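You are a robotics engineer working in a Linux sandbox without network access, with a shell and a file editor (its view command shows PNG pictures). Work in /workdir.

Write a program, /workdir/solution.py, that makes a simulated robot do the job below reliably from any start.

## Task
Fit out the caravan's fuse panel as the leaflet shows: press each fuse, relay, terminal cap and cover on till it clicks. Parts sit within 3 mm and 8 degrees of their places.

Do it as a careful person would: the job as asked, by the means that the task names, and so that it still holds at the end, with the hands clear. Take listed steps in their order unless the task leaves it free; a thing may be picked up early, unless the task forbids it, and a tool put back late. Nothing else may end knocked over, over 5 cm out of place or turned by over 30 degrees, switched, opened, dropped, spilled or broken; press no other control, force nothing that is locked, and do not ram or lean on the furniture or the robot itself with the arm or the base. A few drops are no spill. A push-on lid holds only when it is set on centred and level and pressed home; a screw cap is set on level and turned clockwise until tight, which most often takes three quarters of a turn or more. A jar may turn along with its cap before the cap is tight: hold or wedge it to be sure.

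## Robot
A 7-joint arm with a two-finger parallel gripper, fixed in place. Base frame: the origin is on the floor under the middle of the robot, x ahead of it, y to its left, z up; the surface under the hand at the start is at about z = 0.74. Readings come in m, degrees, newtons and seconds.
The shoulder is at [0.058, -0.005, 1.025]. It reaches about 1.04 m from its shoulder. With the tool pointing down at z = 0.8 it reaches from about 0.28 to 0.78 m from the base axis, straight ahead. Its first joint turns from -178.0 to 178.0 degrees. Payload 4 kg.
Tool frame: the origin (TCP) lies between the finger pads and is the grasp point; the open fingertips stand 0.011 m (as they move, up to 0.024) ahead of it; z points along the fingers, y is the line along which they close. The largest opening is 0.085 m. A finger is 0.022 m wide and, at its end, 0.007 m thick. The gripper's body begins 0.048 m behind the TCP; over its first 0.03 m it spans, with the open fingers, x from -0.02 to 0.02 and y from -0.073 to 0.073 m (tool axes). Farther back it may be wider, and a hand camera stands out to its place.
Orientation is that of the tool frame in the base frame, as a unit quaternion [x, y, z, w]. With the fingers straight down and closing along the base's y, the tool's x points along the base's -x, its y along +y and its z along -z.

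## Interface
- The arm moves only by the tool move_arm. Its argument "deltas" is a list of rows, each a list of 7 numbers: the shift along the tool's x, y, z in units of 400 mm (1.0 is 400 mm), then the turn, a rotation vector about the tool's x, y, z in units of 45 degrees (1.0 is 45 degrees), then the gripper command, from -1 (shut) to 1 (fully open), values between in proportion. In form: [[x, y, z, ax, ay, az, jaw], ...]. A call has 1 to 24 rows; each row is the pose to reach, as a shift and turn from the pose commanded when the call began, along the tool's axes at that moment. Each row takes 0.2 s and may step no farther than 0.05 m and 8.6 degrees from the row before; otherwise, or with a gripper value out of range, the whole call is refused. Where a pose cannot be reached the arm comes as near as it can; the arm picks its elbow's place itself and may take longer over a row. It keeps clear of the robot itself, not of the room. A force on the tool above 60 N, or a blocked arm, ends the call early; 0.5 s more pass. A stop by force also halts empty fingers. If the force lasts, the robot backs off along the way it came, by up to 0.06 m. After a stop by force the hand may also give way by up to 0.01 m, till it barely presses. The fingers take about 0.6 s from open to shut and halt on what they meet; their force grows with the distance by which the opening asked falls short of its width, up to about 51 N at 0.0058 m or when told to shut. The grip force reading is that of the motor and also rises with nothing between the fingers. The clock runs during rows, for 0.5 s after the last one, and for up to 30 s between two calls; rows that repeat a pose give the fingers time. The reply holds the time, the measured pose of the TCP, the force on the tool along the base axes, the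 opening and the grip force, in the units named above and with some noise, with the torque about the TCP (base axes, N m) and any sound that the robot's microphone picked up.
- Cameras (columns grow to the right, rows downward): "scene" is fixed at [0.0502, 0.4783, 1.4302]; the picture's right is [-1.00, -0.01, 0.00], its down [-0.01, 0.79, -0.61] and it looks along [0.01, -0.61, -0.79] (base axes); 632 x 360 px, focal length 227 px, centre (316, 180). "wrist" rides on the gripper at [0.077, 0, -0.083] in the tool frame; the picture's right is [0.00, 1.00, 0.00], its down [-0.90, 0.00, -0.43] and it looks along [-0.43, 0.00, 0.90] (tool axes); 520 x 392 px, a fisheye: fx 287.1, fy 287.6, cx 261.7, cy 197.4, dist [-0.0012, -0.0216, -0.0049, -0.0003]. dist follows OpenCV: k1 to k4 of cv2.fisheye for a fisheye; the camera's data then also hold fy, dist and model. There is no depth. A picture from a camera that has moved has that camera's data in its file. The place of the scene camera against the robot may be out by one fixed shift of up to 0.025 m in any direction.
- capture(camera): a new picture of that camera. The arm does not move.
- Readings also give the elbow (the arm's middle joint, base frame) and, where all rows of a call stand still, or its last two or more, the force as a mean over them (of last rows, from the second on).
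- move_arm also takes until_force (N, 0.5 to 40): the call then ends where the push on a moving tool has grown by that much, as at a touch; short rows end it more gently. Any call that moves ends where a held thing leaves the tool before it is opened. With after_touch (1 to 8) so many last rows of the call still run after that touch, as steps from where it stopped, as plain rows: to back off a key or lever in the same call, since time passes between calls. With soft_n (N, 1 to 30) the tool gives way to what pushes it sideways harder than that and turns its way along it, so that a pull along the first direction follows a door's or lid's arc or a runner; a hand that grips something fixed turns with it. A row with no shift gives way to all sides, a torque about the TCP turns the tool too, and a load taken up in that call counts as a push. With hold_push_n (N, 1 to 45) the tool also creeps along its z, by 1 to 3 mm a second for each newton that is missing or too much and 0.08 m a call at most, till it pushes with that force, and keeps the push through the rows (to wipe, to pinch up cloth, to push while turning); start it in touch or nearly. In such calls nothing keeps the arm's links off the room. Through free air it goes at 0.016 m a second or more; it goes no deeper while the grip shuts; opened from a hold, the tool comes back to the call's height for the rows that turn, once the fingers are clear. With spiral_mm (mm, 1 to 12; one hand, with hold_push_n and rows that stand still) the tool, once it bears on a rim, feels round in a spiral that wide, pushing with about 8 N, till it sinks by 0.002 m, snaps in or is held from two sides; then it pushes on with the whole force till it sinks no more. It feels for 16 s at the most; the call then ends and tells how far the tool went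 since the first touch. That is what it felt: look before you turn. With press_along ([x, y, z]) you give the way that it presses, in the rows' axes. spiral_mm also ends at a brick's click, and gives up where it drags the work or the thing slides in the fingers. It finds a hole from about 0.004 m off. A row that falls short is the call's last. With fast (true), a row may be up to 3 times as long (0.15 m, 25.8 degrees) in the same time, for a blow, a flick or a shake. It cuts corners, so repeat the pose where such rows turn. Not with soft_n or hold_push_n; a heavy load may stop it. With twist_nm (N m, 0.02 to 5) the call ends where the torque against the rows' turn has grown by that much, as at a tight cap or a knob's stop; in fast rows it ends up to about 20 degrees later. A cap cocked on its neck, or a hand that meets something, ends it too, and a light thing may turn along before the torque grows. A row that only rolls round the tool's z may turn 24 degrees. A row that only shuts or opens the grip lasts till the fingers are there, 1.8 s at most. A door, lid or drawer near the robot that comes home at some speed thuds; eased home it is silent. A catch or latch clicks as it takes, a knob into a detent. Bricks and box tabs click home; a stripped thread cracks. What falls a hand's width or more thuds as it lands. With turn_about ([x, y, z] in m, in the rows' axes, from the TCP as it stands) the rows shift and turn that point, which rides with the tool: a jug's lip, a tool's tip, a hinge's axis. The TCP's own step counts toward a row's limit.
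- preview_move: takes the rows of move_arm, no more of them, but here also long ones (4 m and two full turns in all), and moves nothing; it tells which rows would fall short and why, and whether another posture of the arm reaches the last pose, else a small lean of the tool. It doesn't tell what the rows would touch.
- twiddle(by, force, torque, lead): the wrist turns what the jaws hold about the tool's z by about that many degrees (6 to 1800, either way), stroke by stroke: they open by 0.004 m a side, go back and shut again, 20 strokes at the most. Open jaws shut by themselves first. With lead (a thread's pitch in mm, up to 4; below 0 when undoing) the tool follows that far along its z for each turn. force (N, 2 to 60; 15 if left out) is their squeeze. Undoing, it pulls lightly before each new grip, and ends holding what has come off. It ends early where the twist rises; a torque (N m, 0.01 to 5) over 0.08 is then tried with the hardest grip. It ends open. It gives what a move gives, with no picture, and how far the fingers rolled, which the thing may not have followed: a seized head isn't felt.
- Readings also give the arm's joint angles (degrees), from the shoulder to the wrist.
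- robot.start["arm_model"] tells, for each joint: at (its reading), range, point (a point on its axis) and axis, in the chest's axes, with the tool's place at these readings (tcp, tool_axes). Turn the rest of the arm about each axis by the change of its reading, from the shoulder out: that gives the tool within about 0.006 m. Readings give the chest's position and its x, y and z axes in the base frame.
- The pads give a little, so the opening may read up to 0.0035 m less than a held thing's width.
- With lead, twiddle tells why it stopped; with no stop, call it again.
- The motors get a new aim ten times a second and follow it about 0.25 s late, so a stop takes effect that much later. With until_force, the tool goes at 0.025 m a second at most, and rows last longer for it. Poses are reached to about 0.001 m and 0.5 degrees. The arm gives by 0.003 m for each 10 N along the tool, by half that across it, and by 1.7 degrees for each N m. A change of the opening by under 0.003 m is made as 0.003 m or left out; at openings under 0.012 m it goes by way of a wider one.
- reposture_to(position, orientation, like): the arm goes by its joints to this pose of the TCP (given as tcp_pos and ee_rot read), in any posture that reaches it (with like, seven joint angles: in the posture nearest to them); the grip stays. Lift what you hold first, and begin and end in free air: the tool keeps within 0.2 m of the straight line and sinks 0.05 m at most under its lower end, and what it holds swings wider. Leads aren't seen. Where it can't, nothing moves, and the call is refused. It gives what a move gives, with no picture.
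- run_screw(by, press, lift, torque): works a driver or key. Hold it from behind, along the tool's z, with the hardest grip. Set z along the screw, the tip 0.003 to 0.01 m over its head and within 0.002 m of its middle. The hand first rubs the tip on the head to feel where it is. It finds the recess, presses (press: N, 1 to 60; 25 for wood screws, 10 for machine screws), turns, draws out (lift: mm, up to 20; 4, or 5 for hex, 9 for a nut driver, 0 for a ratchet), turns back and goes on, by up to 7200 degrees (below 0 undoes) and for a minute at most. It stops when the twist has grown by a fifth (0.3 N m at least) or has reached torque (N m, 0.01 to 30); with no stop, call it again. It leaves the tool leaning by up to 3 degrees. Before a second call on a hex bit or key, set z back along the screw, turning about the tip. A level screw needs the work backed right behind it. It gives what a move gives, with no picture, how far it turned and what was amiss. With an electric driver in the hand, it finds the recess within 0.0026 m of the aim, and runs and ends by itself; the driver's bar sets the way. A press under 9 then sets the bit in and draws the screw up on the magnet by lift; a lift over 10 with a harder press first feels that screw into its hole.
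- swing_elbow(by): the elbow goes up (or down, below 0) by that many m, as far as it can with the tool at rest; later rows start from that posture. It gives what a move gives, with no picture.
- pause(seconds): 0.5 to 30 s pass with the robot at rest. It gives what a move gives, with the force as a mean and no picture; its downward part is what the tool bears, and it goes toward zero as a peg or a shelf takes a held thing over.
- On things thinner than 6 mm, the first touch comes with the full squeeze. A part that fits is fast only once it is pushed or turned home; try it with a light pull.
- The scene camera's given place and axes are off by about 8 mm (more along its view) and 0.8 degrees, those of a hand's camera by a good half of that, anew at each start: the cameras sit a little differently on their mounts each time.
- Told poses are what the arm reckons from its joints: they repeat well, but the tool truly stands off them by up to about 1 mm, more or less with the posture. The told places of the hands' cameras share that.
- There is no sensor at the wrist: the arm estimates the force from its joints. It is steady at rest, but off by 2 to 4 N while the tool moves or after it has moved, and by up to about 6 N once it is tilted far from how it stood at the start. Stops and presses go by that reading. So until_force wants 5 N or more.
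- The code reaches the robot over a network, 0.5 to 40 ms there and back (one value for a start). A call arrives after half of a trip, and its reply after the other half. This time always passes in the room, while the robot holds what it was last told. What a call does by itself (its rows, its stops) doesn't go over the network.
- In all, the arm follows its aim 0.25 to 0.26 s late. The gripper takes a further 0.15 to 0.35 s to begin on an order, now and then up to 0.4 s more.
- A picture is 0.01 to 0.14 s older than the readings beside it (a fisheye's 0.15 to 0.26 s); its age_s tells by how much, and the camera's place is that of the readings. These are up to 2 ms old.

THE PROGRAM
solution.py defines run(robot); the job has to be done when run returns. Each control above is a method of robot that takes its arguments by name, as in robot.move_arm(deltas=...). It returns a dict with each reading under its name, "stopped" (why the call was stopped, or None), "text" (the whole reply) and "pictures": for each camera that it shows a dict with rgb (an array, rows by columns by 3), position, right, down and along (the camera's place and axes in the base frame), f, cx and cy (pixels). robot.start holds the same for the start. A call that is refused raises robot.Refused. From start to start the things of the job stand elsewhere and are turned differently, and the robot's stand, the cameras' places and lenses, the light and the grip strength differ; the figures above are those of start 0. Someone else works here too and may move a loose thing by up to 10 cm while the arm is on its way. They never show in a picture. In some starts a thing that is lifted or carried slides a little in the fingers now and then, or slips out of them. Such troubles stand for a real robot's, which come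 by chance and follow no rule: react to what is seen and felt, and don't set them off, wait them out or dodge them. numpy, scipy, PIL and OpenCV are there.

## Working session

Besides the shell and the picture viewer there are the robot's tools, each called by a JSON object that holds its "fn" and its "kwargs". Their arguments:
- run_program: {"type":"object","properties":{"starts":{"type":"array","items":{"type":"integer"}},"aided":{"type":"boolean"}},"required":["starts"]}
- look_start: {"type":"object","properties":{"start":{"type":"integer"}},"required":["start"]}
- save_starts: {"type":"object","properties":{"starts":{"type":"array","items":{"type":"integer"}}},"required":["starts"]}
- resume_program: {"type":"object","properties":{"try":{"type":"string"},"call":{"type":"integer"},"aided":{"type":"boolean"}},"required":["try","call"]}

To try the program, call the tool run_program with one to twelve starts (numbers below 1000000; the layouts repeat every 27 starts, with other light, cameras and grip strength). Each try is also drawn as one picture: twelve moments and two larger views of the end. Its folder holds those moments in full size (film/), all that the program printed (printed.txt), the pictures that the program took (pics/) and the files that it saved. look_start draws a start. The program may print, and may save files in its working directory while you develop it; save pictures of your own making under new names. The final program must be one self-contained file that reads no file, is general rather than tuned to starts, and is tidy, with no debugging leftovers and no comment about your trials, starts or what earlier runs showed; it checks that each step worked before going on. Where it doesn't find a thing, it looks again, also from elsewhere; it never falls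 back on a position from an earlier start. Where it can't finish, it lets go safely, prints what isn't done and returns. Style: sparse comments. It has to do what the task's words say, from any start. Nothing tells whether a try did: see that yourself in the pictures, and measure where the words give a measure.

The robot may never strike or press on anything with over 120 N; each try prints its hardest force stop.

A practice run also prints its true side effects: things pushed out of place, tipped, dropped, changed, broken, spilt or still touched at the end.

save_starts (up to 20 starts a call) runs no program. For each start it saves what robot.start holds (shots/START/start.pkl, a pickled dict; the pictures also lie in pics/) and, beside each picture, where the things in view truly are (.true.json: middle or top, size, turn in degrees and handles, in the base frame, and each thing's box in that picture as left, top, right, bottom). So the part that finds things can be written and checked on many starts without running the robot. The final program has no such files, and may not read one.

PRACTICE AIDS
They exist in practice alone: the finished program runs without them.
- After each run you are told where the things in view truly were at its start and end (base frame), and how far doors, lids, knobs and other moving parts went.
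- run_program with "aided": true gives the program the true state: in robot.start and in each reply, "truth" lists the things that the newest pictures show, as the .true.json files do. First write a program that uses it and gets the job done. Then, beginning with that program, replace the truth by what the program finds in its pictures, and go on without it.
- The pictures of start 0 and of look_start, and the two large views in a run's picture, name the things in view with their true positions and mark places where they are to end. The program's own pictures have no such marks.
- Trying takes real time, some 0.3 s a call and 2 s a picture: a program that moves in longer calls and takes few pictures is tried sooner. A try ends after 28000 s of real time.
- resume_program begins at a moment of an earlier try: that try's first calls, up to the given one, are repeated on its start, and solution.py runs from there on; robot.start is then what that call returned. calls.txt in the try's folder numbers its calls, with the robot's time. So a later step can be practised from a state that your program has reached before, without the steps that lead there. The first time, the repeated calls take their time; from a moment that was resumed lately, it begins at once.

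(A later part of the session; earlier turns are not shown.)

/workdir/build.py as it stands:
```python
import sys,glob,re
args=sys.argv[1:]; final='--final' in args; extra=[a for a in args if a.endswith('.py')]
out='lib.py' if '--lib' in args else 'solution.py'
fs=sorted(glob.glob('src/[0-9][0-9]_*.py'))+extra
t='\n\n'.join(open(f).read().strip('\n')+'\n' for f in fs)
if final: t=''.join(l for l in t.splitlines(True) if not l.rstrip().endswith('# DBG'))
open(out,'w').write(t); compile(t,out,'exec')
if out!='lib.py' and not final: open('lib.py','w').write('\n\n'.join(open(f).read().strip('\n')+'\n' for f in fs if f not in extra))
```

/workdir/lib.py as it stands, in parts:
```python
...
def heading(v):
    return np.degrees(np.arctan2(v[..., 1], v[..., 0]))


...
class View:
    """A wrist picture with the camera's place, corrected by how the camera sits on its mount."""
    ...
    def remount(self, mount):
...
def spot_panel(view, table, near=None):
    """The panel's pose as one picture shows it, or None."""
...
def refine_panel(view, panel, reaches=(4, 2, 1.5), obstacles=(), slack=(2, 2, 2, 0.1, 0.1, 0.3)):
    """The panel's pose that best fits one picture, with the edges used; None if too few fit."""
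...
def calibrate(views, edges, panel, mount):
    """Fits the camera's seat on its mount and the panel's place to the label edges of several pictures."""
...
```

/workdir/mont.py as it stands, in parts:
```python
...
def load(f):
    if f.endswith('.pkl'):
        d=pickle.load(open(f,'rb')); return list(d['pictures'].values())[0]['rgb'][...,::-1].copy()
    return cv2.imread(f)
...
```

View /workdir/v/a.png

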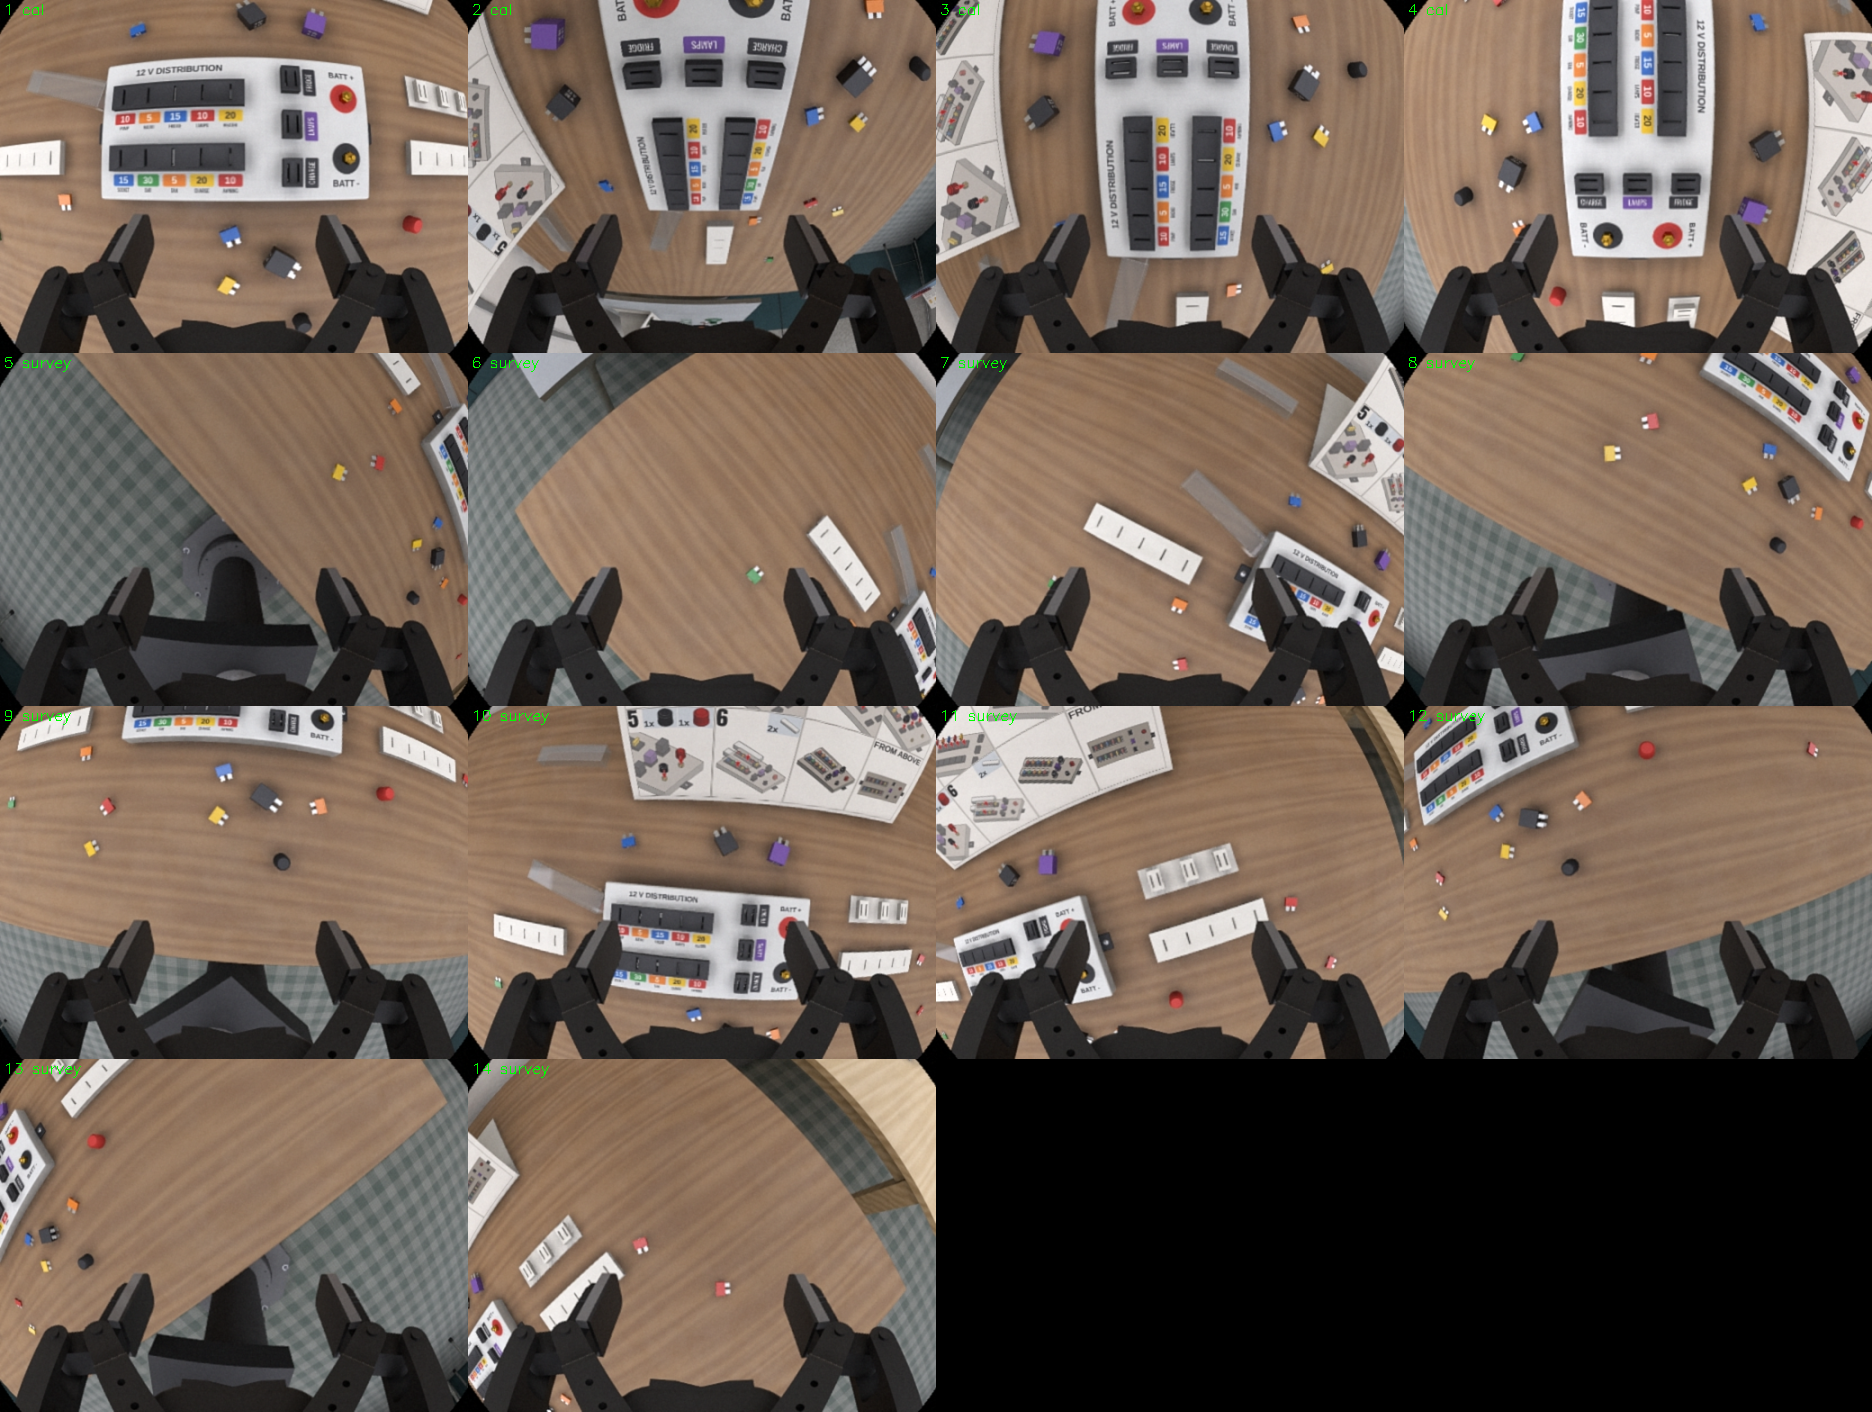

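{"fn": "run_program", "kwargs": {"starts": [27,28,29,30,31,33,35,36,37,38,39,40], "aided": true}}

```text
start 27: the program ran to its end; ended at 45 s after 30 calls; force stops 0; side effects: none; picture: runs/016_start27/film.png
truly, at the start (base frame, m): red fuse middle [0.688, -0.188, 0.743], turned -164.0 degrees; orange fuse middle [0.693, 0.157, 0.743], turned -31.0 degrees; blue fuse middle [0.599, 0.294, 0.743], turned -170.0 degrees; red fuse middle [0.653, 0.106, 0.743], turned -177.0 degrees; yellow fuse middle [0.745, -0.314, 0.743], turned -52.0 degrees; blue fuse middle [0.557, -0.43, 0.743], turned 55.0 degrees; green fuse middle [0.495, 0.427, 0.743], turned 151.0 degrees; yellow fuse middle [0.427, 0.044, 0.743], turned -107.0 degrees; red fuse middle [0.466, -0.292, 0.743], turned 98.0 degrees; black relay middle [0.581, -0.173, 0.748], turned 75.0 degrees; purple relay middle [0.667, -0.235, 0.748], turned 174.0 degrees; black relay middle [0.632, -0.152, 0.748], turned -103.0 degrees; red terminal cap middle [0.676, -0.128, 0.751], turned 165.0 degrees; black terminal cap middle [0.718, -0.451, 0.751], turned 107.0 degrees; fuse cover middle [0.666, -0.016, 0.752], turned 78.0 degrees; fuse cover middle [0.7, 0.387, 0.752], turned 16.0 degrees
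truly, at the end (base frame, m): red fuse middle [0.688, -0.188, 0.743], turned -164.0 degrees; orange fuse middle [0.693, 0.157, 0.743], turned -31.0 degrees; blue fuse middle [0.599, 0.294, 0.743], turned -170.0 degrees; red fuse middle [0.653, 0.106, 0.743], turned -177.0 degrees; yellow fuse middle [0.745, -0.314, 0.743], turned -52.0 degrees; blue fuse middle [0.557, -0.43, 0.743], turned 55.0 degrees; green fuse middle [0.495, 0.427, 0.743], turned 151.0 degrees; orange fuse middle [0.661, -0.479, 0.743], turned -16.0 degrees; yellow fuse middle [0.427, 0.044, 0.743], turned -107.0 degrees; red fuse middle [0.466, -0.292, 0.743], turned 98.0 degrees; black relay middle [0.581, -0.173, 0.748], turned 75.0 degrees; purple relay middle [0.667, -0.235, 0.748], turned 174.0 degrees; black relay middle [0.632, -0.152, 0.748], turned -103.0 degrees; red terminal cap middle [0.676, -0.128, 0.751], turned 165.0 degrees; black terminal cap middle [0.718, -0.451, 0.751], turned 107.0 degrees; fuse cover middle [0.666, -0.016, 0.752], turned 78.0 degrees

start 28: the program ran to its end; ended at 44 s after 30 calls; force stops 0; side effects: none; picture: runs/016_start28/film.png
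truly, at the start (base frame, m): red fuse middle [0.287, -0.338, 0.743], turned 101.0 degrees; orange fuse middle [0.622, -0.431, 0.743], turned -43.0 degrees; blue fuse middle [0.543, -0.466, 0.743], turned -52.0 degrees; yellow fuse middle [0.262, -0.866, 0.743], turned -122.0 degrees; blue fuse middle [0.22, -0.683, 0.743], turned 125.0 degrees; green fuse middle [0.475, -0.207, 0.743], turned -109.0 degrees; yellow fuse middle [0.752, -0.167, 0.743], turned 67.0 degrees; red fuse middle [0.357, -0.552, 0.743], turned -128.0 degrees; black relay middle [0.366, -0.776, 0.748], turned 102.0 degrees; purple relay middle [0.252, -0.447, 0.748], turned 114.0 degrees; black relay middle [0.442, -0.572, 0.748], turned -2.0 degrees; red terminal cap middle [0.196, -0.722, 0.751], turned -65.0 degrees; black terminal cap middle [0.2, -0.389, 0.751], turned -44.0 degrees; fuse cover middle [0.776, -0.275, 0.752], turned 48.0 degrees; fuse cover middle [0.679, -0.277, 0.752], turned -136.0 degrees; fuse holder middle [0.24, -0.573, 0.746], turned -135.0 degrees
truly, at the end (base frame, m): red fuse middle [0.287, -0.338, 0.743], turned 101.0 degrees; orange fuse middle [0.622, -0.431, 0.743], turned -43.0 degrees; blue fuse middle [0.543, -0.466, 0.743], turned -52.0 degrees; yellow fuse middle [0.262, -0.866, 0.743], turned -122.0 degrees; blue fuse middle [0.22, -0.683, 0.743], turned 125.0 degrees; orange fuse middle [0.512, -0.54, 0.743], turned 64.0 degrees; red fuse middle [0.357, -0.552, 0.743], turned -128.0 degrees; black relay middle [0.366, -0.776, 0.748], turned 102.0 degrees; purple relay middle [0.252, -0.447, 0.748], turned 114.0 degrees; black relay middle [0.442, -0.572, 0.748], turned -2.0 degrees; red terminal cap middle [0.196, -0.722, 0.751], turned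 -65.0 degrees; fuse cover middle [0.776, -0.275, 0.752], turned 48.0 degrees; fuse cover middle [0.679, -0.277, 0.752], turned -136.0 degrees; fuse holder middle [0.24, -0.573, 0.746], turned -135.0 degrees; relay holder middle [0.304, -0.629, 0.747], turned -135.0 degrees

start 29: the program ran to its end; ended at 46 s after 30 calls; force stops 0; side effects: none; picture: runs/016_start29/film.png
truly, at the start (base frame, m): red fuse middle [0.282, -0.379, 0.743], turned 42.0 degrees; orange fuse middle [0.684, -0.294, 0.743], turned -6.0 degrees; blue fuse middle [0.642, -0.08, 0.743], turned 91.0 degrees; red fuse middle [0.58, -0.208, 0.743], turned -7.0 degrees; yellow fuse middle [0.375, -0.332, 0.743], turned 112.0 degrees; blue fuse middle [0.43, -0.528, 0.743], turned 140.0 degrees; green fuse middle [0.746, -0.037, 0.743], turned 101.0 degrees; orange fuse middle [0.317, -0.424, 0.743], turned 127.0 degrees; yellow fuse middle [0.601, -0.408, 0.743], turned -47.0 degrees; red fuse middle [0.403, -0.278, 0.743], turned -58.0 degrees; black relay middle [0.224, -0.441, 0.748], turned 12.0 degrees; purple relay middle [0.438, -0.677, 0.748], turned 91.0 degrees; black relay middle [0.345, -0.709, 0.748], turned 82.0 degrees; red terminal cap middle [0.259, -0.65, 0.751], turned -12.0 degrees; black terminal cap middle [0.117, -0.603, 0.751], turned 169.0 degrees; fuse cover middle [0.722, -0.193, 0.752], turned -152.0 degrees
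truly, at the end (base frame, m): red fuse middle [0.282, -0.379, 0.743], turned 42.0 degrees; orange fuse middle [0.684, -0.294, 0.743], turned -6.0 degrees; yellow fuse middle [0.375, -0.332, 0.743], turned 112.0 degrees; blue fuse middle [0.43, -0.528, 0.743], turned 140.0 degrees; orange fuse middle [0.317, -0.424, 0.743], turned 127.0 degrees; yellow fuse middle [0.601, -0.408, 0.743], turned -47.0 degrees; black relay middle [0.224, -0.441, 0.748], turned 12.0 degrees; purple relay middle [0.438, -0.677, 0.748], turned 91.0 degrees; black relay middle [0.345, -0.709, 0.748], turned 82.0 degrees; red terminal cap middle [0.259, -0.65, 0.751], turned -12.0 degrees; black terminal cap middle [0.117, -0.603, 0.751], turned 169.0 degrees; fuse cover middle [0.722, -0.193, 0.752], turned -152.0 degrees; fuse cover middle [0.869, -0.252, 0.752], turned -58.0 degrees; fuse holder middle [0.276, -0.537, 0.746], turned -135.0 degrees; relay holder middle [0.339, -0.594, 0.747], turned -135.0 degrees

start 30: the program ran to its end; ended at 47 s after 30 calls; force stops 0; side effects: none; picture: runs/016_start30/film.png
truly, at the start (base frame, m): red fuse middle [0.671, -0.181, 0.743], turned 101.0 degrees; orange fuse middle [0.542, 0.346, 0.743], turned -114.0 degrees; blue fuse middle [0.4, 0.313, 0.743], turned 71.0 degrees; red fuse middle [0.495, 0.431, 0.743], turned 27.0 degrees; yellow fuse middle [0.363, -0.236, 0.743], turned -139.0 degrees; blue fuse middle [0.591, -0.448, 0.743], turned -146.0 degrees; green fuse middle [0.71, 0.097, 0.743], turned 93.0 degrees; orange fuse middle [0.405, -0.035, 0.743], turned 104.0 degrees; yellow fuse middle [0.39, 0.058, 0.743], turned 40.0 degrees; red fuse middle [0.667, -0.458, 0.743], turned -137.0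 degrees; black relay middle [0.668, -0.02, 0.748], turned 86.0 degrees; purple relay middle [0.744, -0.229, 0.748], turned 63.0 degrees; black relay middle [0.614, -0.38, 0.748], turned 27.0 degrees; red terminal cap middle [0.548, -0.401, 0.751], turned 33.0 degrees; black terminal cap middle [0.473, -0.154, 0.751], turned -97.0 degrees; fuse cover middle [0.607, 0.275, 0.752], turned -81.0 degrees
truly, at the end (base frame, m): red fuse middle [0.671, -0.181, 0.743], turned 101.0 degrees; orange fuse middle [0.542, 0.346, 0.743], turned -114.0 degrees; yellow fuse middle [0.363, -0.236, 0.743], turned -139.0 degrees; blue fuse middle [0.591, -0.448, 0.743], turned -146.0 degrees; green fuse middle [0.71, 0.097, 0.743], turned 93.0 degrees; orange fuse middle [0.405, -0.035, 0.743], turned 104.0 degrees; yellow fuse middle [0.39, 0.058, 0.743], turned 40.0 degrees; red fuse middle [0.667, -0.458, 0.743], turned -137.0 degrees; black relay middle [0.668, -0.02, 0.748], turned 86.0 degrees; purple relay middle [0.744, -0.229, 0.748], turned 63.0 degrees; black relay middle [0.614, -0.38, 0.748], turned 27.0 degrees; red terminal cap middle [0.548, -0.401, 0.751], turned 33.0 degrees; black terminal cap middle [0.473, -0.154, 0.751], turned -97.0 degrees; fuse cover middle [0.607, 0.275, 0.752], turned -81.0 degrees; fuse cover middle [0.75, 0.416, 0.752], turned 34.0 degrees; fuse holder middle [0.525, -0.235, 0.746], turned -90.0 degrees

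start 31: the program ran to its end; ended at 43 s after 30 calls; force stops 0; side effects: none; picture: runs/016_start31/film.png
truly, at the start (base frame, m): red fuse middle [0.438, -0.096, 0.743], turned -6.0 degrees; orange fuse middle [0.772, 0.167, 0.743], turned -93.0 degrees; blue fuse middle [0.407, 0.265, 0.743], turned -14.0 degrees; red fuse middle [0.437, 0.213, 0.743], turned -94.0 degrees; yellow fuse middle [0.725, -0.263, 0.743], turned 29.0 degrees; blue fuse middle [0.406, 0.024, 0.743], turned 162.0 degrees; green fuse middle [0.414, 0.081, 0.743], turned 26.0 degrees; orange fuse middle [0.356, -0.319, 0.743], turned -38.0 degrees; yellow fuse middle [0.752, 0.389, 0.743], turned 63.0 degrees; red fuse middle [0.67, -0.319, 0.743], turned 115.0 degrees; black relay middle [0.567, -0.444, 0.748], turned -103.0 degrees; purple relay middle [0.705, -0.155, 0.748], turned 8.0 degrees; black relay middle [0.435, -0.023, 0.748], turned -12.0 degrees; red terminal cap middle [0.655, -0.168, 0.751], turned -34.0 degrees; black terminal cap middle [0.464, -0.26, 0.751], turned 36.0 degrees; fuse cover middle [0.589, 0.446, 0.752], turned -146.0 degrees
truly, at the end (base frame, m): red fuse middle [0.438, -0.096, 0.743], turned -6.0 degrees; orange fuse middle [0.772, 0.167, 0.743], turned -93.0 degrees; blue fuse middle [0.407, 0.265, 0.743], turned -14.0 degrees; red fuse middle [0.437, 0.213, 0.743], turned -94.0 degrees; yellow fuse middle [0.725, -0.263, 0.743], turned 29.0 degrees; blue fuse middle [0.406, 0.024, 0.743], turned 162.0 degrees; green fuse middle [0.414, 0.081, 0.743], turned 26.0 degrees; orange fuse middle [0.356, -0.319, 0.743], turned -38.0 degrees; yellow fuse middle [0.752, 0.389, 0.743], turned 63.0 degrees; red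 fuse middle [0.67, -0.319, 0.743], turned 115.0 degrees; black relay middle [0.567, -0.444, 0.748], turned -103.0 degrees; purple relay middle [0.705, -0.155, 0.748], turned 8.0 degrees; black relay middle [0.435, -0.023, 0.748], turned -12.0 degrees; red terminal cap middle [0.655, -0.168, 0.751], turned -34.0 degrees; black terminal cap middle [0.464, -0.26, 0.751], turned 36.0 degrees; fuse cover middle [0.589, 0.446, 0.752], turned -146.0 degrees

start 33: the program ran to its end; ended at 45 s after 30 calls; force stops 0; side effects: none; picture: runs/016_start33/film.png
truly, at the start (base frame, m): red fuse middle [0.549, -0.427, 0.743], turned 178.0 degrees; orange fuse middle [0.672, 0.095, 0.743], turned -104.0 degrees; blue fuse middle [0.339, 0.321, 0.743], turned 12.0 degrees; red fuse middle [0.404, 0.1, 0.743], turned 8.0 degrees; yellow fuse middle [0.619, -0.369, 0.743], turned 105.0 degrees; blue fuse middle [0.428, -0.352, 0.743], turned -8.0 degrees; green fuse middle [0.554, 0.157, 0.744], turned 86.0 degrees; yellow fuse middle [0.503, 0.251, 0.743], turned 84.0 degrees; black relay middle [0.417, -0.43, 0.748], turned -79.0 degrees; purple relay middle [0.653, 0.026, 0.748], turned 14.0 degrees; black relay middle [0.681, -0.09, 0.748], turned -65.0 degrees; red terminal cap middle [0.407, -0.076, 0.751], turned -157.0 degrees; black terminal cap middle [0.604, -0.181, 0.751], turned 47.0 degrees; fuse cover middle [0.619, 0.287, 0.752], turned -77.0 degrees; fuse cover middle [0.786, 0.283, 0.752], turned 17.0 degrees
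truly, at the end (base frame, m): red fuse middle [0.549, -0.427, 0.743], turned 178.0 degrees; orange fuse middle [0.672, 0.095, 0.743], turned -104.0 degrees; blue fuse middle [0.339, 0.321, 0.743], turned 12.0 degrees; red fuse middle [0.404, 0.1, 0.743], turned 8.0 degrees; yellow fuse middle [0.619, -0.369, 0.743], turned 105.0 degrees; blue fuse middle [0.428, -0.352, 0.743], turned -8.0 degrees; green fuse middle [0.554, 0.157, 0.744], turned 86.0 degrees; orange fuse middle [0.704, -0.166, 0.743], turned 72.0 degrees; yellow fuse middle [0.503, 0.251, 0.743], turned 84.0 degrees; red fuse middle [0.677, -0.208, 0.743], turned 109.0 degrees; black relay middle [0.417, -0.43, 0.748], turned -79.0 degrees; purple relay middle [0.653, 0.026, 0.748], turned 14.0 degrees; black relay middle [0.681, -0.09, 0.748], turned -65.0 degrees; red terminal cap middle [0.407, -0.076, 0.751], turned -157.0 degrees; black terminal cap middle [0.604, -0.181, 0.751], turned 47.0 degrees; fuse cover middle [0.619, 0.287, 0.752], turned -77.0 degrees

start 35: the program ran to its end; ended at 48 s after 30 calls; force stops 0; side effects: none; picture: runs/016_start35/film.png
truly, at the start (base frame, m): red fuse middle [0.179, -0.512, 0.743], turned -24.0 degrees; blue fuse middle [0.331, -0.365, 0.743], turned -103.0 degrees; red fuse middle [0.722, 0.019, 0.743], turned 156.0 degrees; yellow fuse middle [0.195, -0.69, 0.743], turned -130.0 degrees; blue fuse middle [0.359, -0.31, 0.743], turned -112.0 degrees; green fuse middle [0.679, -0.199, 0.743], turned 82.0 degrees; orange fuse middle [0.272, -0.585, 0.743], turned -176.0 degrees; yellow fuse middle [0.493, -0.2, 0.743], turned 125.0 degrees; red fuse middle [0.374, -0.674, 0.743], turned -91.0 degrees; black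 relay middle [0.579, -0.468, 0.748], turned -26.0 degrees; purple relay middle [0.359, -0.798, 0.748], turned 29.0 degrees; black relay middle [0.607, -0.419, 0.748], turned 8.0 degrees; red terminal cap middle [0.441, -0.547, 0.751], turned 171.0 degrees; black terminal cap middle [0.236, -0.76, 0.751], turned 149.0 degrees; fuse cover middle [0.567, -0.073, 0.752], turned 43.0 degrees; fuse cover middle [0.842, -0.185, 0.752], turned 180.0 degrees
truly, at the end (base frame, m): red fuse middle [0.179, -0.512, 0.743], turned -24.0 degrees; orange fuse middle [0.637, -0.087, 0.743], turned -135.0 degrees; blue fuse middle [0.331, -0.365, 0.743], turned -103.0 degrees; red fuse middle [0.722, 0.019, 0.743], turned 156.0 degrees; yellow fuse middle [0.195, -0.69, 0.743], turned -130.0 degrees; blue fuse middle [0.359, -0.31, 0.743], turned -112.0 degrees; green fuse middle [0.679, -0.199, 0.743], turned 82.0 degrees; orange fuse middle [0.272, -0.585, 0.743], turned -176.0 degrees; red fuse middle [0.374, -0.674, 0.743], turned -91.0 degrees; black relay middle [0.579, -0.468, 0.748], turned -26.0 degrees; purple relay middle [0.359, -0.798, 0.748], turned 29.0 degrees; black relay middle [0.607, -0.419, 0.748], turned 8.0 degrees; red terminal cap middle [0.441, -0.547, 0.751], turned 171.0 degrees; black terminal cap middle [0.236, -0.76, 0.751], turned 149.0 degrees; fuse cover middle [0.567, -0.073, 0.752], turned 43.0 degrees; fuse cover middle [0.842, -0.185, 0.752], turned 180.0 degrees

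start 36: the program ran to its end; ended at 45 s after 30 calls; force stops 0; side effects: none; picture: runs/016_start36/film.png
truly, at the start (base frame, m): red fuse middle [0.481, -0.109, 0.743], turned 5.0 degrees; orange fuse middle [0.385, 0.286, 0.743], turned -162.0 degrees; blue fuse middle [0.682, 0.208, 0.743], turned -107.0 degrees; red fuse middle [0.616, 0.348, 0.743], turned 31.0 degrees; yellow fuse middle [0.416, -0.248, 0.743], turned 153.0 degrees; blue fuse middle [0.443, 0.157, 0.743], turned -84.0 degrees; green fuse middle [0.684, 0.517, 0.743], turned -135.0 degrees; orange fuse middle [0.613, -0.35, 0.743], turned 38.0 degrees; yellow fuse middle [0.695, 0.154, 0.743], turned -54.0 degrees; red fuse middle [0.546, -0.02, 0.743], turned -76.0 degrees; black relay middle [0.421, 0.117, 0.748], turned 12.0 degrees; purple relay middle [0.664, -0.025, 0.748], turned -39.0 degrees; black relay middle [0.799, -0.312, 0.748], turned 46.0 degrees; red terminal cap middle [0.593, -0.309, 0.751], turned -177.0 degrees; black terminal cap middle [0.439, 0.003, 0.751], turned 33.0 degrees; fuse cover middle [0.587, 0.462, 0.752], turned 85.0 degrees
truly, at the end (base frame, m): red fuse middle [0.481, -0.109, 0.743], turned 5.0 degrees; orange fuse middle [0.385, 0.286, 0.743], turned -162.0 degrees; blue fuse middle [0.682, 0.208, 0.743], turned -107.0 degrees; red fuse middle [0.616, 0.348, 0.743], turned 31.0 degrees; yellow fuse middle [0.416, -0.248, 0.743], turned 153.0 degrees; green fuse middle [0.684, 0.517, 0.743], turned -135.0 degrees; orange fuse middle [0.613, -0.35, 0.743], turned 38.0 degrees; yellow fuse middle [0.695, 0.154, 0.743], turned -54.0 degrees; black relay middle [0.421, 0.117, 0.748], turned 12.0 degrees; purple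 relay middle [0.664, -0.025, 0.748], turned -39.0 degrees; black relay middle [0.799, -0.312, 0.748], turned 46.0 degrees; red terminal cap middle [0.593, -0.309, 0.751], turned -177.0 degrees; fuse cover middle [0.587, 0.462, 0.752], turned 85.0 degrees; fuse cover middle [0.698, 0.358, 0.752], turned -86.0 degrees; fuse holder middle [0.525, -0.135, 0.746], turned -90.0 degrees; relay holder middle [0.61, -0.13, 0.747], turned -90.0 degrees

start 37: the program ran to its end; ended at 45 s after 30 calls; force stops 0; side effects: none; picture: runs/016_start37/film.png
truly, at the start (base frame, m): red fuse middle [0.671, -0.155, 0.743], turned 27.0 degrees; orange fuse middle [0.695, 0.021, 0.743], turned -48.0 degrees; blue fuse middle [0.471, 0.197, 0.743], turned 35.0 degrees; red fuse middle [0.349, 0.024, 0.743], turned 170.0 degrees; yellow fuse middle [0.592, -0.164, 0.743], turned 160.0 degrees; blue fuse middle [0.682, -0.209, 0.743], turned -152.0 degrees; green fuse middle [0.615, 0.369, 0.743], turned -120.0 degrees; orange fuse middle [0.72, -0.436, 0.743], turned -1.0 degrees; yellow fuse middle [0.641, 0.027, 0.743], turned 149.0 degrees; red fuse middle [0.654, -0.081, 0.743], turned 162.0 degrees; black relay middle [0.342, -0.114, 0.748], turned -27.0 degrees; purple relay middle [0.704, -0.397, 0.748], turned 11.0 degrees; black relay middle [0.509, -0.491, 0.748], turned -136.0 degrees; red terminal cap middle [0.601, -0.408, 0.751], turned 97.0 degrees; black terminal cap middle [0.676, -0.314, 0.751], turned 35.0 degrees; fuse cover middle [0.666, 0.322, 0.752], turned 177.0 degrees
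truly, at the end (base frame, m): red fuse middle [0.671, -0.155, 0.743], turned 27.0 degrees; orange fuse middle [0.695, 0.021, 0.743], turned -48.0 degrees; yellow fuse middle [0.592, -0.164, 0.743], turned 160.0 degrees; blue fuse middle [0.682, -0.209, 0.743], turned -152.0 degrees; orange fuse middle [0.72, -0.436, 0.743], turned -1.0 degrees; yellow fuse middle [0.641, 0.027, 0.743], turned 149.0 degrees; red fuse middle [0.654, -0.081, 0.743], turned 162.0 degrees; black relay middle [0.342, -0.114, 0.748], turned -27.0 degrees; purple relay middle [0.704, -0.397, 0.748], turned 11.0 degrees; black relay middle [0.509, -0.491, 0.748], turned -136.0 degrees; red terminal cap middle [0.601, -0.408, 0.751], turned 97.0 degrees; black terminal cap middle [0.676, -0.314, 0.751], turned 35.0 degrees; fuse cover middle [0.666, 0.322, 0.752], turned 177.0 degrees; fuse holder middle [0.525, -0.285, 0.746], turned -90.0 degrees; relay holder middle [0.61, -0.28, 0.747], turned -90.0 degrees

start 38: the program ran to its end; ended at 47 s after 30 calls; force stops 0; side effects: none; picture: runs/016_start38/film.png
truly, at the start (base frame, m): red fuse middle [0.53, -0.203, 0.745], turned -150.0 degrees; orange fuse middle [0.632, 0.341, 0.743], turned -45.0 degrees; blue fuse middle [0.405, -0.053, 0.743], turned -15.0 degrees; red fuse middle [0.565, 0.353, 0.743], turned 167.0 degrees; yellow fuse middle [0.7, -0.257, 0.743], turned -70.0 degrees; blue fuse middle [0.693, -0.32, 0.743], turned 77.0 degrees; green fuse middle [0.609, 0.261, 0.743], turned 92.0 degrees; orange fuse middle [0.454, -0.286, 0.743], turned 82.0 degrees; yellow fuse middle [0.782, 0.269, 0.743], turned 51.0 degrees; red fuse middle [0.429, -0.377, 0.743], turned -111.0 degrees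; black relay middle [0.438, -0.555, 0.748], turned -7.0 degrees; purple relay middle [0.533, -0.499, 0.748], turned 116.0 degrees; black relay middle [0.455, -0.235, 0.748], turned 179.0 degrees; red terminal cap middle [0.624, -0.468, 0.751], turned 156.0 degrees; black terminal cap middle [0.435, -0.175, 0.751], turned 147.0 degrees; fuse cover middle [0.624, 0.168, 0.752], turned 136.0 degrees
truly, at the end (base frame, m): orange fuse middle [0.632, 0.341, 0.743], turned -45.0 degrees; blue fuse middle [0.405, -0.053, 0.743], turned -15.0 degrees; red fuse middle [0.565, 0.353, 0.743], turned 167.0 degrees; yellow fuse middle [0.7, -0.257, 0.743], turned -70.0 degrees; blue fuse middle [0.693, -0.32, 0.743], turned 77.0 degrees; green fuse middle [0.609, 0.261, 0.743], turned 92.0 degrees; red fuse middle [0.429, -0.377, 0.743], turned -111.0 degrees; black relay middle [0.438, -0.555, 0.748], turned -7.0 degrees; purple relay middle [0.533, -0.499, 0.748], turned 116.0 degrees; black relay middle [0.455, -0.235, 0.748], turned 179.0 degrees; red terminal cap middle [0.624, -0.468, 0.751], turned 156.0 degrees; black terminal cap middle [0.435, -0.175, 0.751], turned 147.0 degrees; fuse cover middle [0.624, 0.168, 0.752], turned 136.0 degrees; fuse cover middle [0.404, 0.118, 0.752], turned 92.0 degrees; fuse holder middle [0.525, -0.335, 0.746], turned -90.0 degrees; relay holder middle [0.61, -0.33, 0.747], turned -90.0 degrees

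start 39: the program ran to its end; ended at 46 s after 30 calls; force stops 0; side effects: none; picture: runs/016_start39/film.png
truly, at the start (base frame, m): red fuse middle [0.441, -0.019, 0.743], turned -77.0 degrees; orange fuse middle [0.319, 0.379, 0.743], turned 52.0 degrees; blue fuse middle [0.669, 0.418, 0.743], turned 78.0 degrees; yellow fuse middle [0.647, -0.112, 0.743], turned 102.0 degrees; blue fuse middle [0.396, -0.217, 0.743], turned 137.0 degrees; green fuse middle [0.437, 0.174, 0.743], turned 101.0 degrees; orange fuse middle [0.783, -0.235, 0.743], turned -146.0 degrees; yellow fuse middle [0.725, 0.453, 0.743], turned -70.0 degrees; red fuse middle [0.406, 0.041, 0.743], turned 9.0 degrees; black relay middle [0.663, 0.04, 0.748], turned -88.0 degrees; purple relay middle [0.615, -0.2, 0.753], turned -8.0 degrees; black relay middle [0.451, -0.26, 0.748], turned 174.0 degrees; red terminal cap middle [0.625, -0.318, 0.751], turned -67.0 degrees; black terminal cap middle [0.661, -0.417, 0.751], turned -139.0 degrees; fuse cover middle [0.67, 0.239, 0.752], turned 92.0 degrees; fuse cover middle [0.453, 0.516, 0.752], turned -110.0 degrees
truly, at the end (base frame, m): red fuse middle [0.441, -0.019, 0.743], turned -77.0 degrees; orange fuse middle [0.319, 0.379, 0.743], turned 52.0 degrees; blue fuse middle [0.669, 0.418, 0.743], turned 78.0 degrees; red fuse middle [0.683, 0.118, 0.743], turned -68.0 degrees; yellow fuse middle [0.647, -0.112, 0.743], turned 102.0 degrees; blue fuse middle [0.396, -0.217, 0.743], turned 137.0 degrees; orange fuse middle [0.783, -0.235, 0.743], turned -146.0 degrees; yellow fuse middle [0.725, 0.453, 0.743], turned -70.0 degrees; red fuse middle [0.406, 0.041, 0.743], turned 9.0 degrees; black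 relay middle [0.663, 0.04, 0.748], turned -88.0 degrees; purple relay middle [0.615, -0.2, 0.753], turned -8.0 degrees; black relay middle [0.451, -0.26, 0.748], turned 174.0 degrees; red terminal cap middle [0.625, -0.318, 0.751], turned -67.0 degrees; black terminal cap middle [0.661, -0.417, 0.751], turned -139.0 degrees; fuse cover middle [0.67, 0.239, 0.752], turned 92.0 degrees; fuse cover middle [0.453, 0.516, 0.752], turned -110.0 degrees

start 40: the program ran to its end; ended at 45 s after 30 calls; force stops 0; side effects: none; picture: runs/016_start40/film.png
truly, at the start (base frame, m): red fuse middle [0.468, -0.201, 0.743], turned 141.0 degrees; orange fuse middle [0.626, 0.402, 0.743], turned 113.0 degrees; red fuse middle [0.706, 0.337, 0.743], turned 106.0 degrees; yellow fuse middle [0.412, -0.342, 0.743], turned -62.0 degrees; blue fuse middle [0.682, -0.324, 0.743], turned 37.0 degrees; green fuse middle [0.635, 0.273, 0.743], turned 152.0 degrees; orange fuse middle [0.75, -0.406, 0.743], turned 133.0 degrees; yellow fuse middle [0.589, 0.256, 0.743], turned 73.0 degrees; red fuse middle [0.673, -0.272, 0.743], turned -94.0 degrees; black relay middle [0.572, -0.286, 0.748], turned -25.0 degrees; purple relay middle [0.735, -0.261, 0.748], turned -131.0 degrees; black relay middle [0.599, -0.123, 0.748], turned -104.0 degrees; red terminal cap middle [0.352, -0.165, 0.751], turned 79.0 degrees; black terminal cap middle [0.344, -0.237, 0.751], turned 111.0 degrees; fuse cover middle [0.391, 0.359, 0.752], turned -75.0 degrees; fuse cover middle [0.824, 0.339, 0.752], turned 12.0 degrees
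truly, at the end (base frame, m): red fuse middle [0.468, -0.201, 0.743], turned 141.0 degrees; blue fuse middle [0.635, 0.054, 0.743], turned 111.0 degrees; yellow fuse middle [0.412, -0.342, 0.743], turned -62.0 degrees; blue fuse middle [0.682, -0.324, 0.743], turned 37.0 degrees; green fuse middle [0.635, 0.273, 0.743], turned 152.0 degrees; orange fuse middle [0.75, -0.406, 0.743], turned 133.0 degrees; yellow fuse middle [0.589, 0.256, 0.743], turned 73.0 degrees; red fuse middle [0.673, -0.272, 0.743], turned -94.0 degrees; black relay middle [0.572, -0.286, 0.748], turned -25.0 degrees; purple relay middle [0.735, -0.261, 0.748], turned -131.0 degrees; black relay middle [0.599, -0.123, 0.748], turned -104.0 degrees; red terminal cap middle [0.352, -0.165, 0.751], turned 79.0 degrees; black terminal cap middle [0.344, -0.237, 0.751], turned 111.0 degrees; fuse cover middle [0.391, 0.359, 0.752], turned -75.0 degrees; fuse holder middle [0.525, -0.235, 0.746], turned -90.0 degrees; relay holder middle [0.61, -0.23, 0.747], turned -90.0 degrees
```

```bash
cd /workdir; ls -la --time-style=full-iso runs/016*/survey.pkl | cut -c40-; cat > t2.py <<'EOF'
from lib import *
import glob,sys
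for f in sorted(glob.glob('runs/01[56]_*/survey.pkl')):
    D=pickle.load(open(f,'rb')); t0=time.time()
    V=[View(d['picture'],d['tool'],d['opening'],np.zeros(6)) for d in D]
    pan=spot_panel(V[0],0.74); mount=np.zeros(6)
    for it in range(2):
        E=[];W=[]
        for v in (V[:5] if it==0 else V):
            q=spot_panel(v,0.74,pan) if it==0 else pan
            if q is None: continue
            q,e=refine_panel(v,q,(7,4,2,1.5),slack=(9,9,9,.5,.5,1)) if it==0 else refine_panel(v,q)
            if q is None: continue
            E.append(e);W.append(v)
        mount,pan=calibrate(W,E,pan,mount)
        for v in V: v.remount(mount)
    print(f,np.round(pan[:3,3],4),round(heading(pan[:3,0]),2),[len(e[0]) for e in E],round(time.time()-t0,1))
    pickle.dump((mount,pan),open(f.replace('survey','cal'),'wb'))
EOF
python3 build.py --lib; python3 t2.py | awk 'NR%3!=1' | cut -c1-260
```

```text
2-29 00:31:32.539057531 +0000 runs/016_start27/survey.pkl
2-29 00:31:30.559057459 +0000 runs/016_start28/survey.pkl
2-29 00:31:33.711057574 +0000 runs/016_start29/survey.pkl
2-29 00:31:33.835057579 +0000 runs/016_start30/survey.pkl
2-29 00:31:11.967056779 +0000 runs/016_start31/survey.pkl
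2-29 00:31:23.595057204 +0000 runs/016_start33/survey.pkl
2-29 00:31:23.807057212 +0000 runs/016_start35/survey.pkl
2-29 00:31:12.971056816 +0000 runs/016_start36/survey.pkl
2-29 00:31:13.127056822 +0000 runs/016_start37/survey.pkl
2-29 00:31:24.803057249 +0000 runs/016_start38/survey.pkl
2-29 00:31:23.671057207 +0000 runs/016_start39/survey.pkl
2-29 00:31:12.091056784 +0000 runs/016_start40/survey.pkl
    calibrated [ 0.97  2.67 -7.68  0.   -0.15 -0.07 -0.    0.05  0.14 -0.03] [[0.1, 0.3, 0.1], [0.2, 0.4, 0.2], [-0.7, -0.2, 0.1], [0.3, -0.1, 0.1], [0.2, -0.4, 0.2], [-0.0, -0.1, -0.2], [0.3, -0.1, 0.1], [0.1, -0.1, -0.2], [0.0, 0.3, 0.1], [-0.1, -0.0, -0.2],
runs/015_start5/survey.pkl [ 0.4602 -0.3887  0.74  ] -134.98 [322, 316, 266, 312, 285, 124, 244, 143, 144, 269, 121] 3.6
    calibrated [ 0.68 -3.53  1.64  0.25 -0.07 -0.44 -0.03  0.09  0.33 -0.08] [[-0.2, 0.2, 0.2], [0.2, -0.0, 0.2], [-0.9, -0.2, -0.1], [0.4, -0.1, -0.2], [0.3, -0.3, 0.3], [0.1, -0.1, -0.1], [0.1, 0.3, 0.2], [0.0, 0.1, 0.2], [-0.1, -0.0, 0.0], [0.1, 0.2, -0.3],
runs/015_start7/survey.pkl [ 0.5505 -0.0491  0.74  ] -89.95 [316, 312, 258, 307, 282, 169, 281, 272, 106, 303, 198] 3.6
    calibrated [-1.09  0.96 -2.22  0.7  -0.29 -0.06  0.06 -0.05  0.05  0.01] [[-0.2, 0.1, 0.1], [-0.3, 0.3, 0.3], [-0.1, -0.3, 0.3], [-0.0, 0.2, 0.2], [0.3, -0.0, -0.0], [-0.4, 0.1, -0.3], [-0.1, -0.2, -0.2], [0.6, -0.2, -0.1], [0.0, 0.0, 0.0], [0.2, 0.0, -0.2
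runs/016_start27/survey.pkl [5.502e-01 4.000e-04 7.400e-01] -90.07 [322, 316, 298, 314, 309, 173, 283, 284, 312, 226] 3.4
    calibrated [-0.75  1.3  -2.11 -0.14 -0.59 -0.29 -0.   -0.11 -0.05 -0.25] [[-0.3, 0.1, -0.1], [0.2, 0.6, 0.6], [-0.7, 0.0, 0.9], [0.8, -0.2, 0.2], [0.2, 0.0, 0.1], [-0.1, -0.2, -0.3], [0.1, -0.2, -0.2], [0.1, -0.1, -0.0], [-0.2, 0.2, 0.1], [0.0, 0.1, -0.2],
runs/016_start28/survey.pkl [ 0.4598 -0.3882  0.74  ] -135.03 [318, 309, 256, 294, 290, 62, 223, 138, 147, 245, 107] 3.6
    calibrated [-4.18  1.32 11.11 -0.14  0.21 -0.34 -0.11 -0.02  0.32  0.01] [[-0.0, 0.3, -0.1], [0.4, 0.2, 0.3], [-0.4, 0.0, 0.3], [0.3, -0.2, -0.2], [0.3, -0.3, -0.2], [0.2, 0.0, 0.1], [-0.1, 0.1, -0.0], [0.0, 0.1, -0.0], [-0.0, -0.1, -0.0], [-0.1, 0.2, -0.0
runs/016_start29/survey.pkl [ 0.4953 -0.3532  0.74  ] -135.02 [322, 316, 254, 267, 287, 52, 63, 190, 48, 225, 88, 225, 66] 3.7
    calibrated [-0.72  2.68 -7.24 -0.05 -0.1  -0.09 -0.03  0.    0.07 -0.16] [[-0.1, 0.0, 0.1], [-0.1, 0.4, 0.3], [-0.5, -0.4, 0.0], [0.3, -0.0, -0.0], [0.4, -0.1, 0.2], [0.1, -0.1, -0.0], [0.1, 0.0, 0.0], [-0.1, -0.0, -0.0], [-0.0, 0.2, -0.0], [-0.1, -0.0, -0
runs/016_start30/survey.pkl [0.5496 0.0502 0.74  ] -89.99 [318, 315, 263, 305, 305, 180, 287, 283, 313, 211] 3.4
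    calibrated [ 1.85  1.12 -0.22  0.14 -0.04 -0.1  -0.01  0.06  0.14  0.05] [[-0.2, 0.3, -0.0], [0.4, -0.1, 0.0], [-0.5, 0.1, -0.1], [0.3, -0.2, 0.1], [-0.0, -0.3, 0.4], [0.0, 0.0, 0.0], [0.4, -0.1, 0.1], [-0.1, 0.1, -0.0], [-0.1, -0.0, -0.3], [-0.2, 0.2, 0.1
runs/016_start31/survey.pkl [5.495e-01 2.000e-04 7.400e-01] -89.98 [322, 316, 257, 305, 280, 179, 284, 284, 305, 215] 3.4
    calibrated [ 1.14  6.28 -2.5   0.13  0.29 -0.3  -0.04 -0.02 -0.11 -0.2 ] [[0.0, 0.6, -0.2], [0.1, 0.2, -0.1], [-0.3, -0.2, 0.2], [0.4, -0.2, 0.1], [0.1, -0.1, 0.2], [0.1, -0.0, -0.0], [0.3, -0.2, 0.1], [-0.3, 0.0, -0.2], [-0.2, -0.0, 0.1], [-0.2, -0.1, 0.1
runs/016_start33/survey.pkl [0.5496 0.001  0.74  ] -89.96 [316, 312, 247, 291, 274, 174, 281, 280, 295, 196] 3.3
    calibrated [ 2.47  0.31 -5.25  0.3   0.03  0.42  0.03 -0.06  0.01 -0.09] [[-0.1, -0.1, -0.0], [0.3, 0.0, 0.3], [-0.3, 0.2, 0.1], [-0.0, -0.1, 0.2], [-0.0, 0.0, 0.1], [-0.1, 0.0, -0.1], [-0.0, -0.0, -0.1], [0.1, -0.2, 0.2], [-0.0, -0.2, -0.3], [-0.2, 0.0, 0
runs/016_start35/survey.pkl [ 0.4944 -0.354   0.74  ] -135.06 [318, 315, 291, 308, 289, 92, 57, 88, 234, 143, 162, 76, 269, 90] 3.7
    calibrated [ 3.65 -1.93  3.28 -0.24  0.    0.18 -0.   -0.13  0.15 -0.01] [[0.0, 0.2, 0.1], [-0.3, 0.1, 0.5], [-0.4, -0.2, -0.2], [-0.1, 0.1, 0.0], [0.5, 0.1, 0.0], [-0.3, -0.2, -0.4], [-0.1, 0.0, 0.1], [0.0, -0.1, 0.2], [-0.1, -0.1, 0.4], [0.4, 0.0, -0.3],
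runs/016_start36/survey.pkl [0.5509 0.15   0.74  ] -90.0 [319, 316, 256, 302, 282, 136, 259, 187, 103, 302, 139] 2.7
    calibrated [ 1.99 -0.74 -2.13  0.13  0.49 -0.16 -0.   -0.05  0.08 -0.02] [[-0.1, 0.2, 0.2], [0.6, 0.1, 0.2], [-0.2, 0.1, 0.4], [-0.0, -0.2, 0.1], [0.0, -0.2, 0.2], [-0.1, -0.3, -0.5], [0.0, 0.1, -0.1], [-0.2, 0.2, 0.1], [-0.1, 0.0, -0.1], [0.0, -0.1, -0.3]
runs/016_start37/survey.pkl [ 5.494e-01 -6.000e-04  7.400e-01] -90.06 [324, 315, 291, 304, 286, 190, 282, 279, 305, 206] 3.3
    calibrated [-3.19  2.1  -0.37 -0.82 -0.09  0.49  0.03 -0.03 -0.07 -0.08] [[-0.0, 0.3, 0.1], [0.1, 0.0, 0.2], [-0.1, 0.1, 0.4], [0.2, -0.1, 0.1], [-0.1, -0.1, 0.3], [-0.1, 0.0, -0.2], [0.2, -0.4, -0.0], [0.0, -0.1, -0.0], [0.1, 0.4, -0.1], [-0.1, -0.1, -0.3
runs/016_start38/survey.pkl [ 0.5496 -0.0491  0.74  ] -90.0 [320, 316, 259, 303, 293, 166, 280, 244, 52, 292, 204] 3.5
    calibrated [ 2.21 -1.33 -3.08 -0.05 -0.02  0.28  0.02 -0.2   0.09 -0.03] [[0.1, 0.1, 0.3], [0.1, 0.2, 0.2], [-0.6, 0.1, 0.5], [0.4, 0.2, -0.2], [0.0, 0.2, 0.4], [-0.0, -0.3, -0.2], [-0.6, -0.1, -0.7], [0.3, -0.2, 0.1], [-0.1, -0.2, 0.2], [0.3, 0.5, 0.1], [
runs/016_start39/survey.pkl [0.5509 0.0492 0.74  ] -90.09 [324, 316, 293, 308, 286, 175, 287, 286, 92, 312, 196] 3.3
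    calibrated [ 1.86 -1.   -2.13 -0.38  0.48 -0.17  0.05 -0.11  0.27 -0.18] [[-0.1, 0.2, 0.2], [0.4, 0.3, 0.2], [-0.3, 0.0, 0.3], [-0.1, -0.1, 0.1], [0.2, -0.1, 0.2], [-0.2, -0.6, -0.5], [-0.0, -0.1, 0.1], [0.1, 0.1, -0.1], [0.1, 0.4, 0.2], [-0.0, 0.1, -0.0],
runs/016_start40/survey.pkl [0.5504 0.0498 0.74  ] -90.05 [317, 313, 254, 299, 285, 178, 287, 251, 93, 304, 174] 3.6
```

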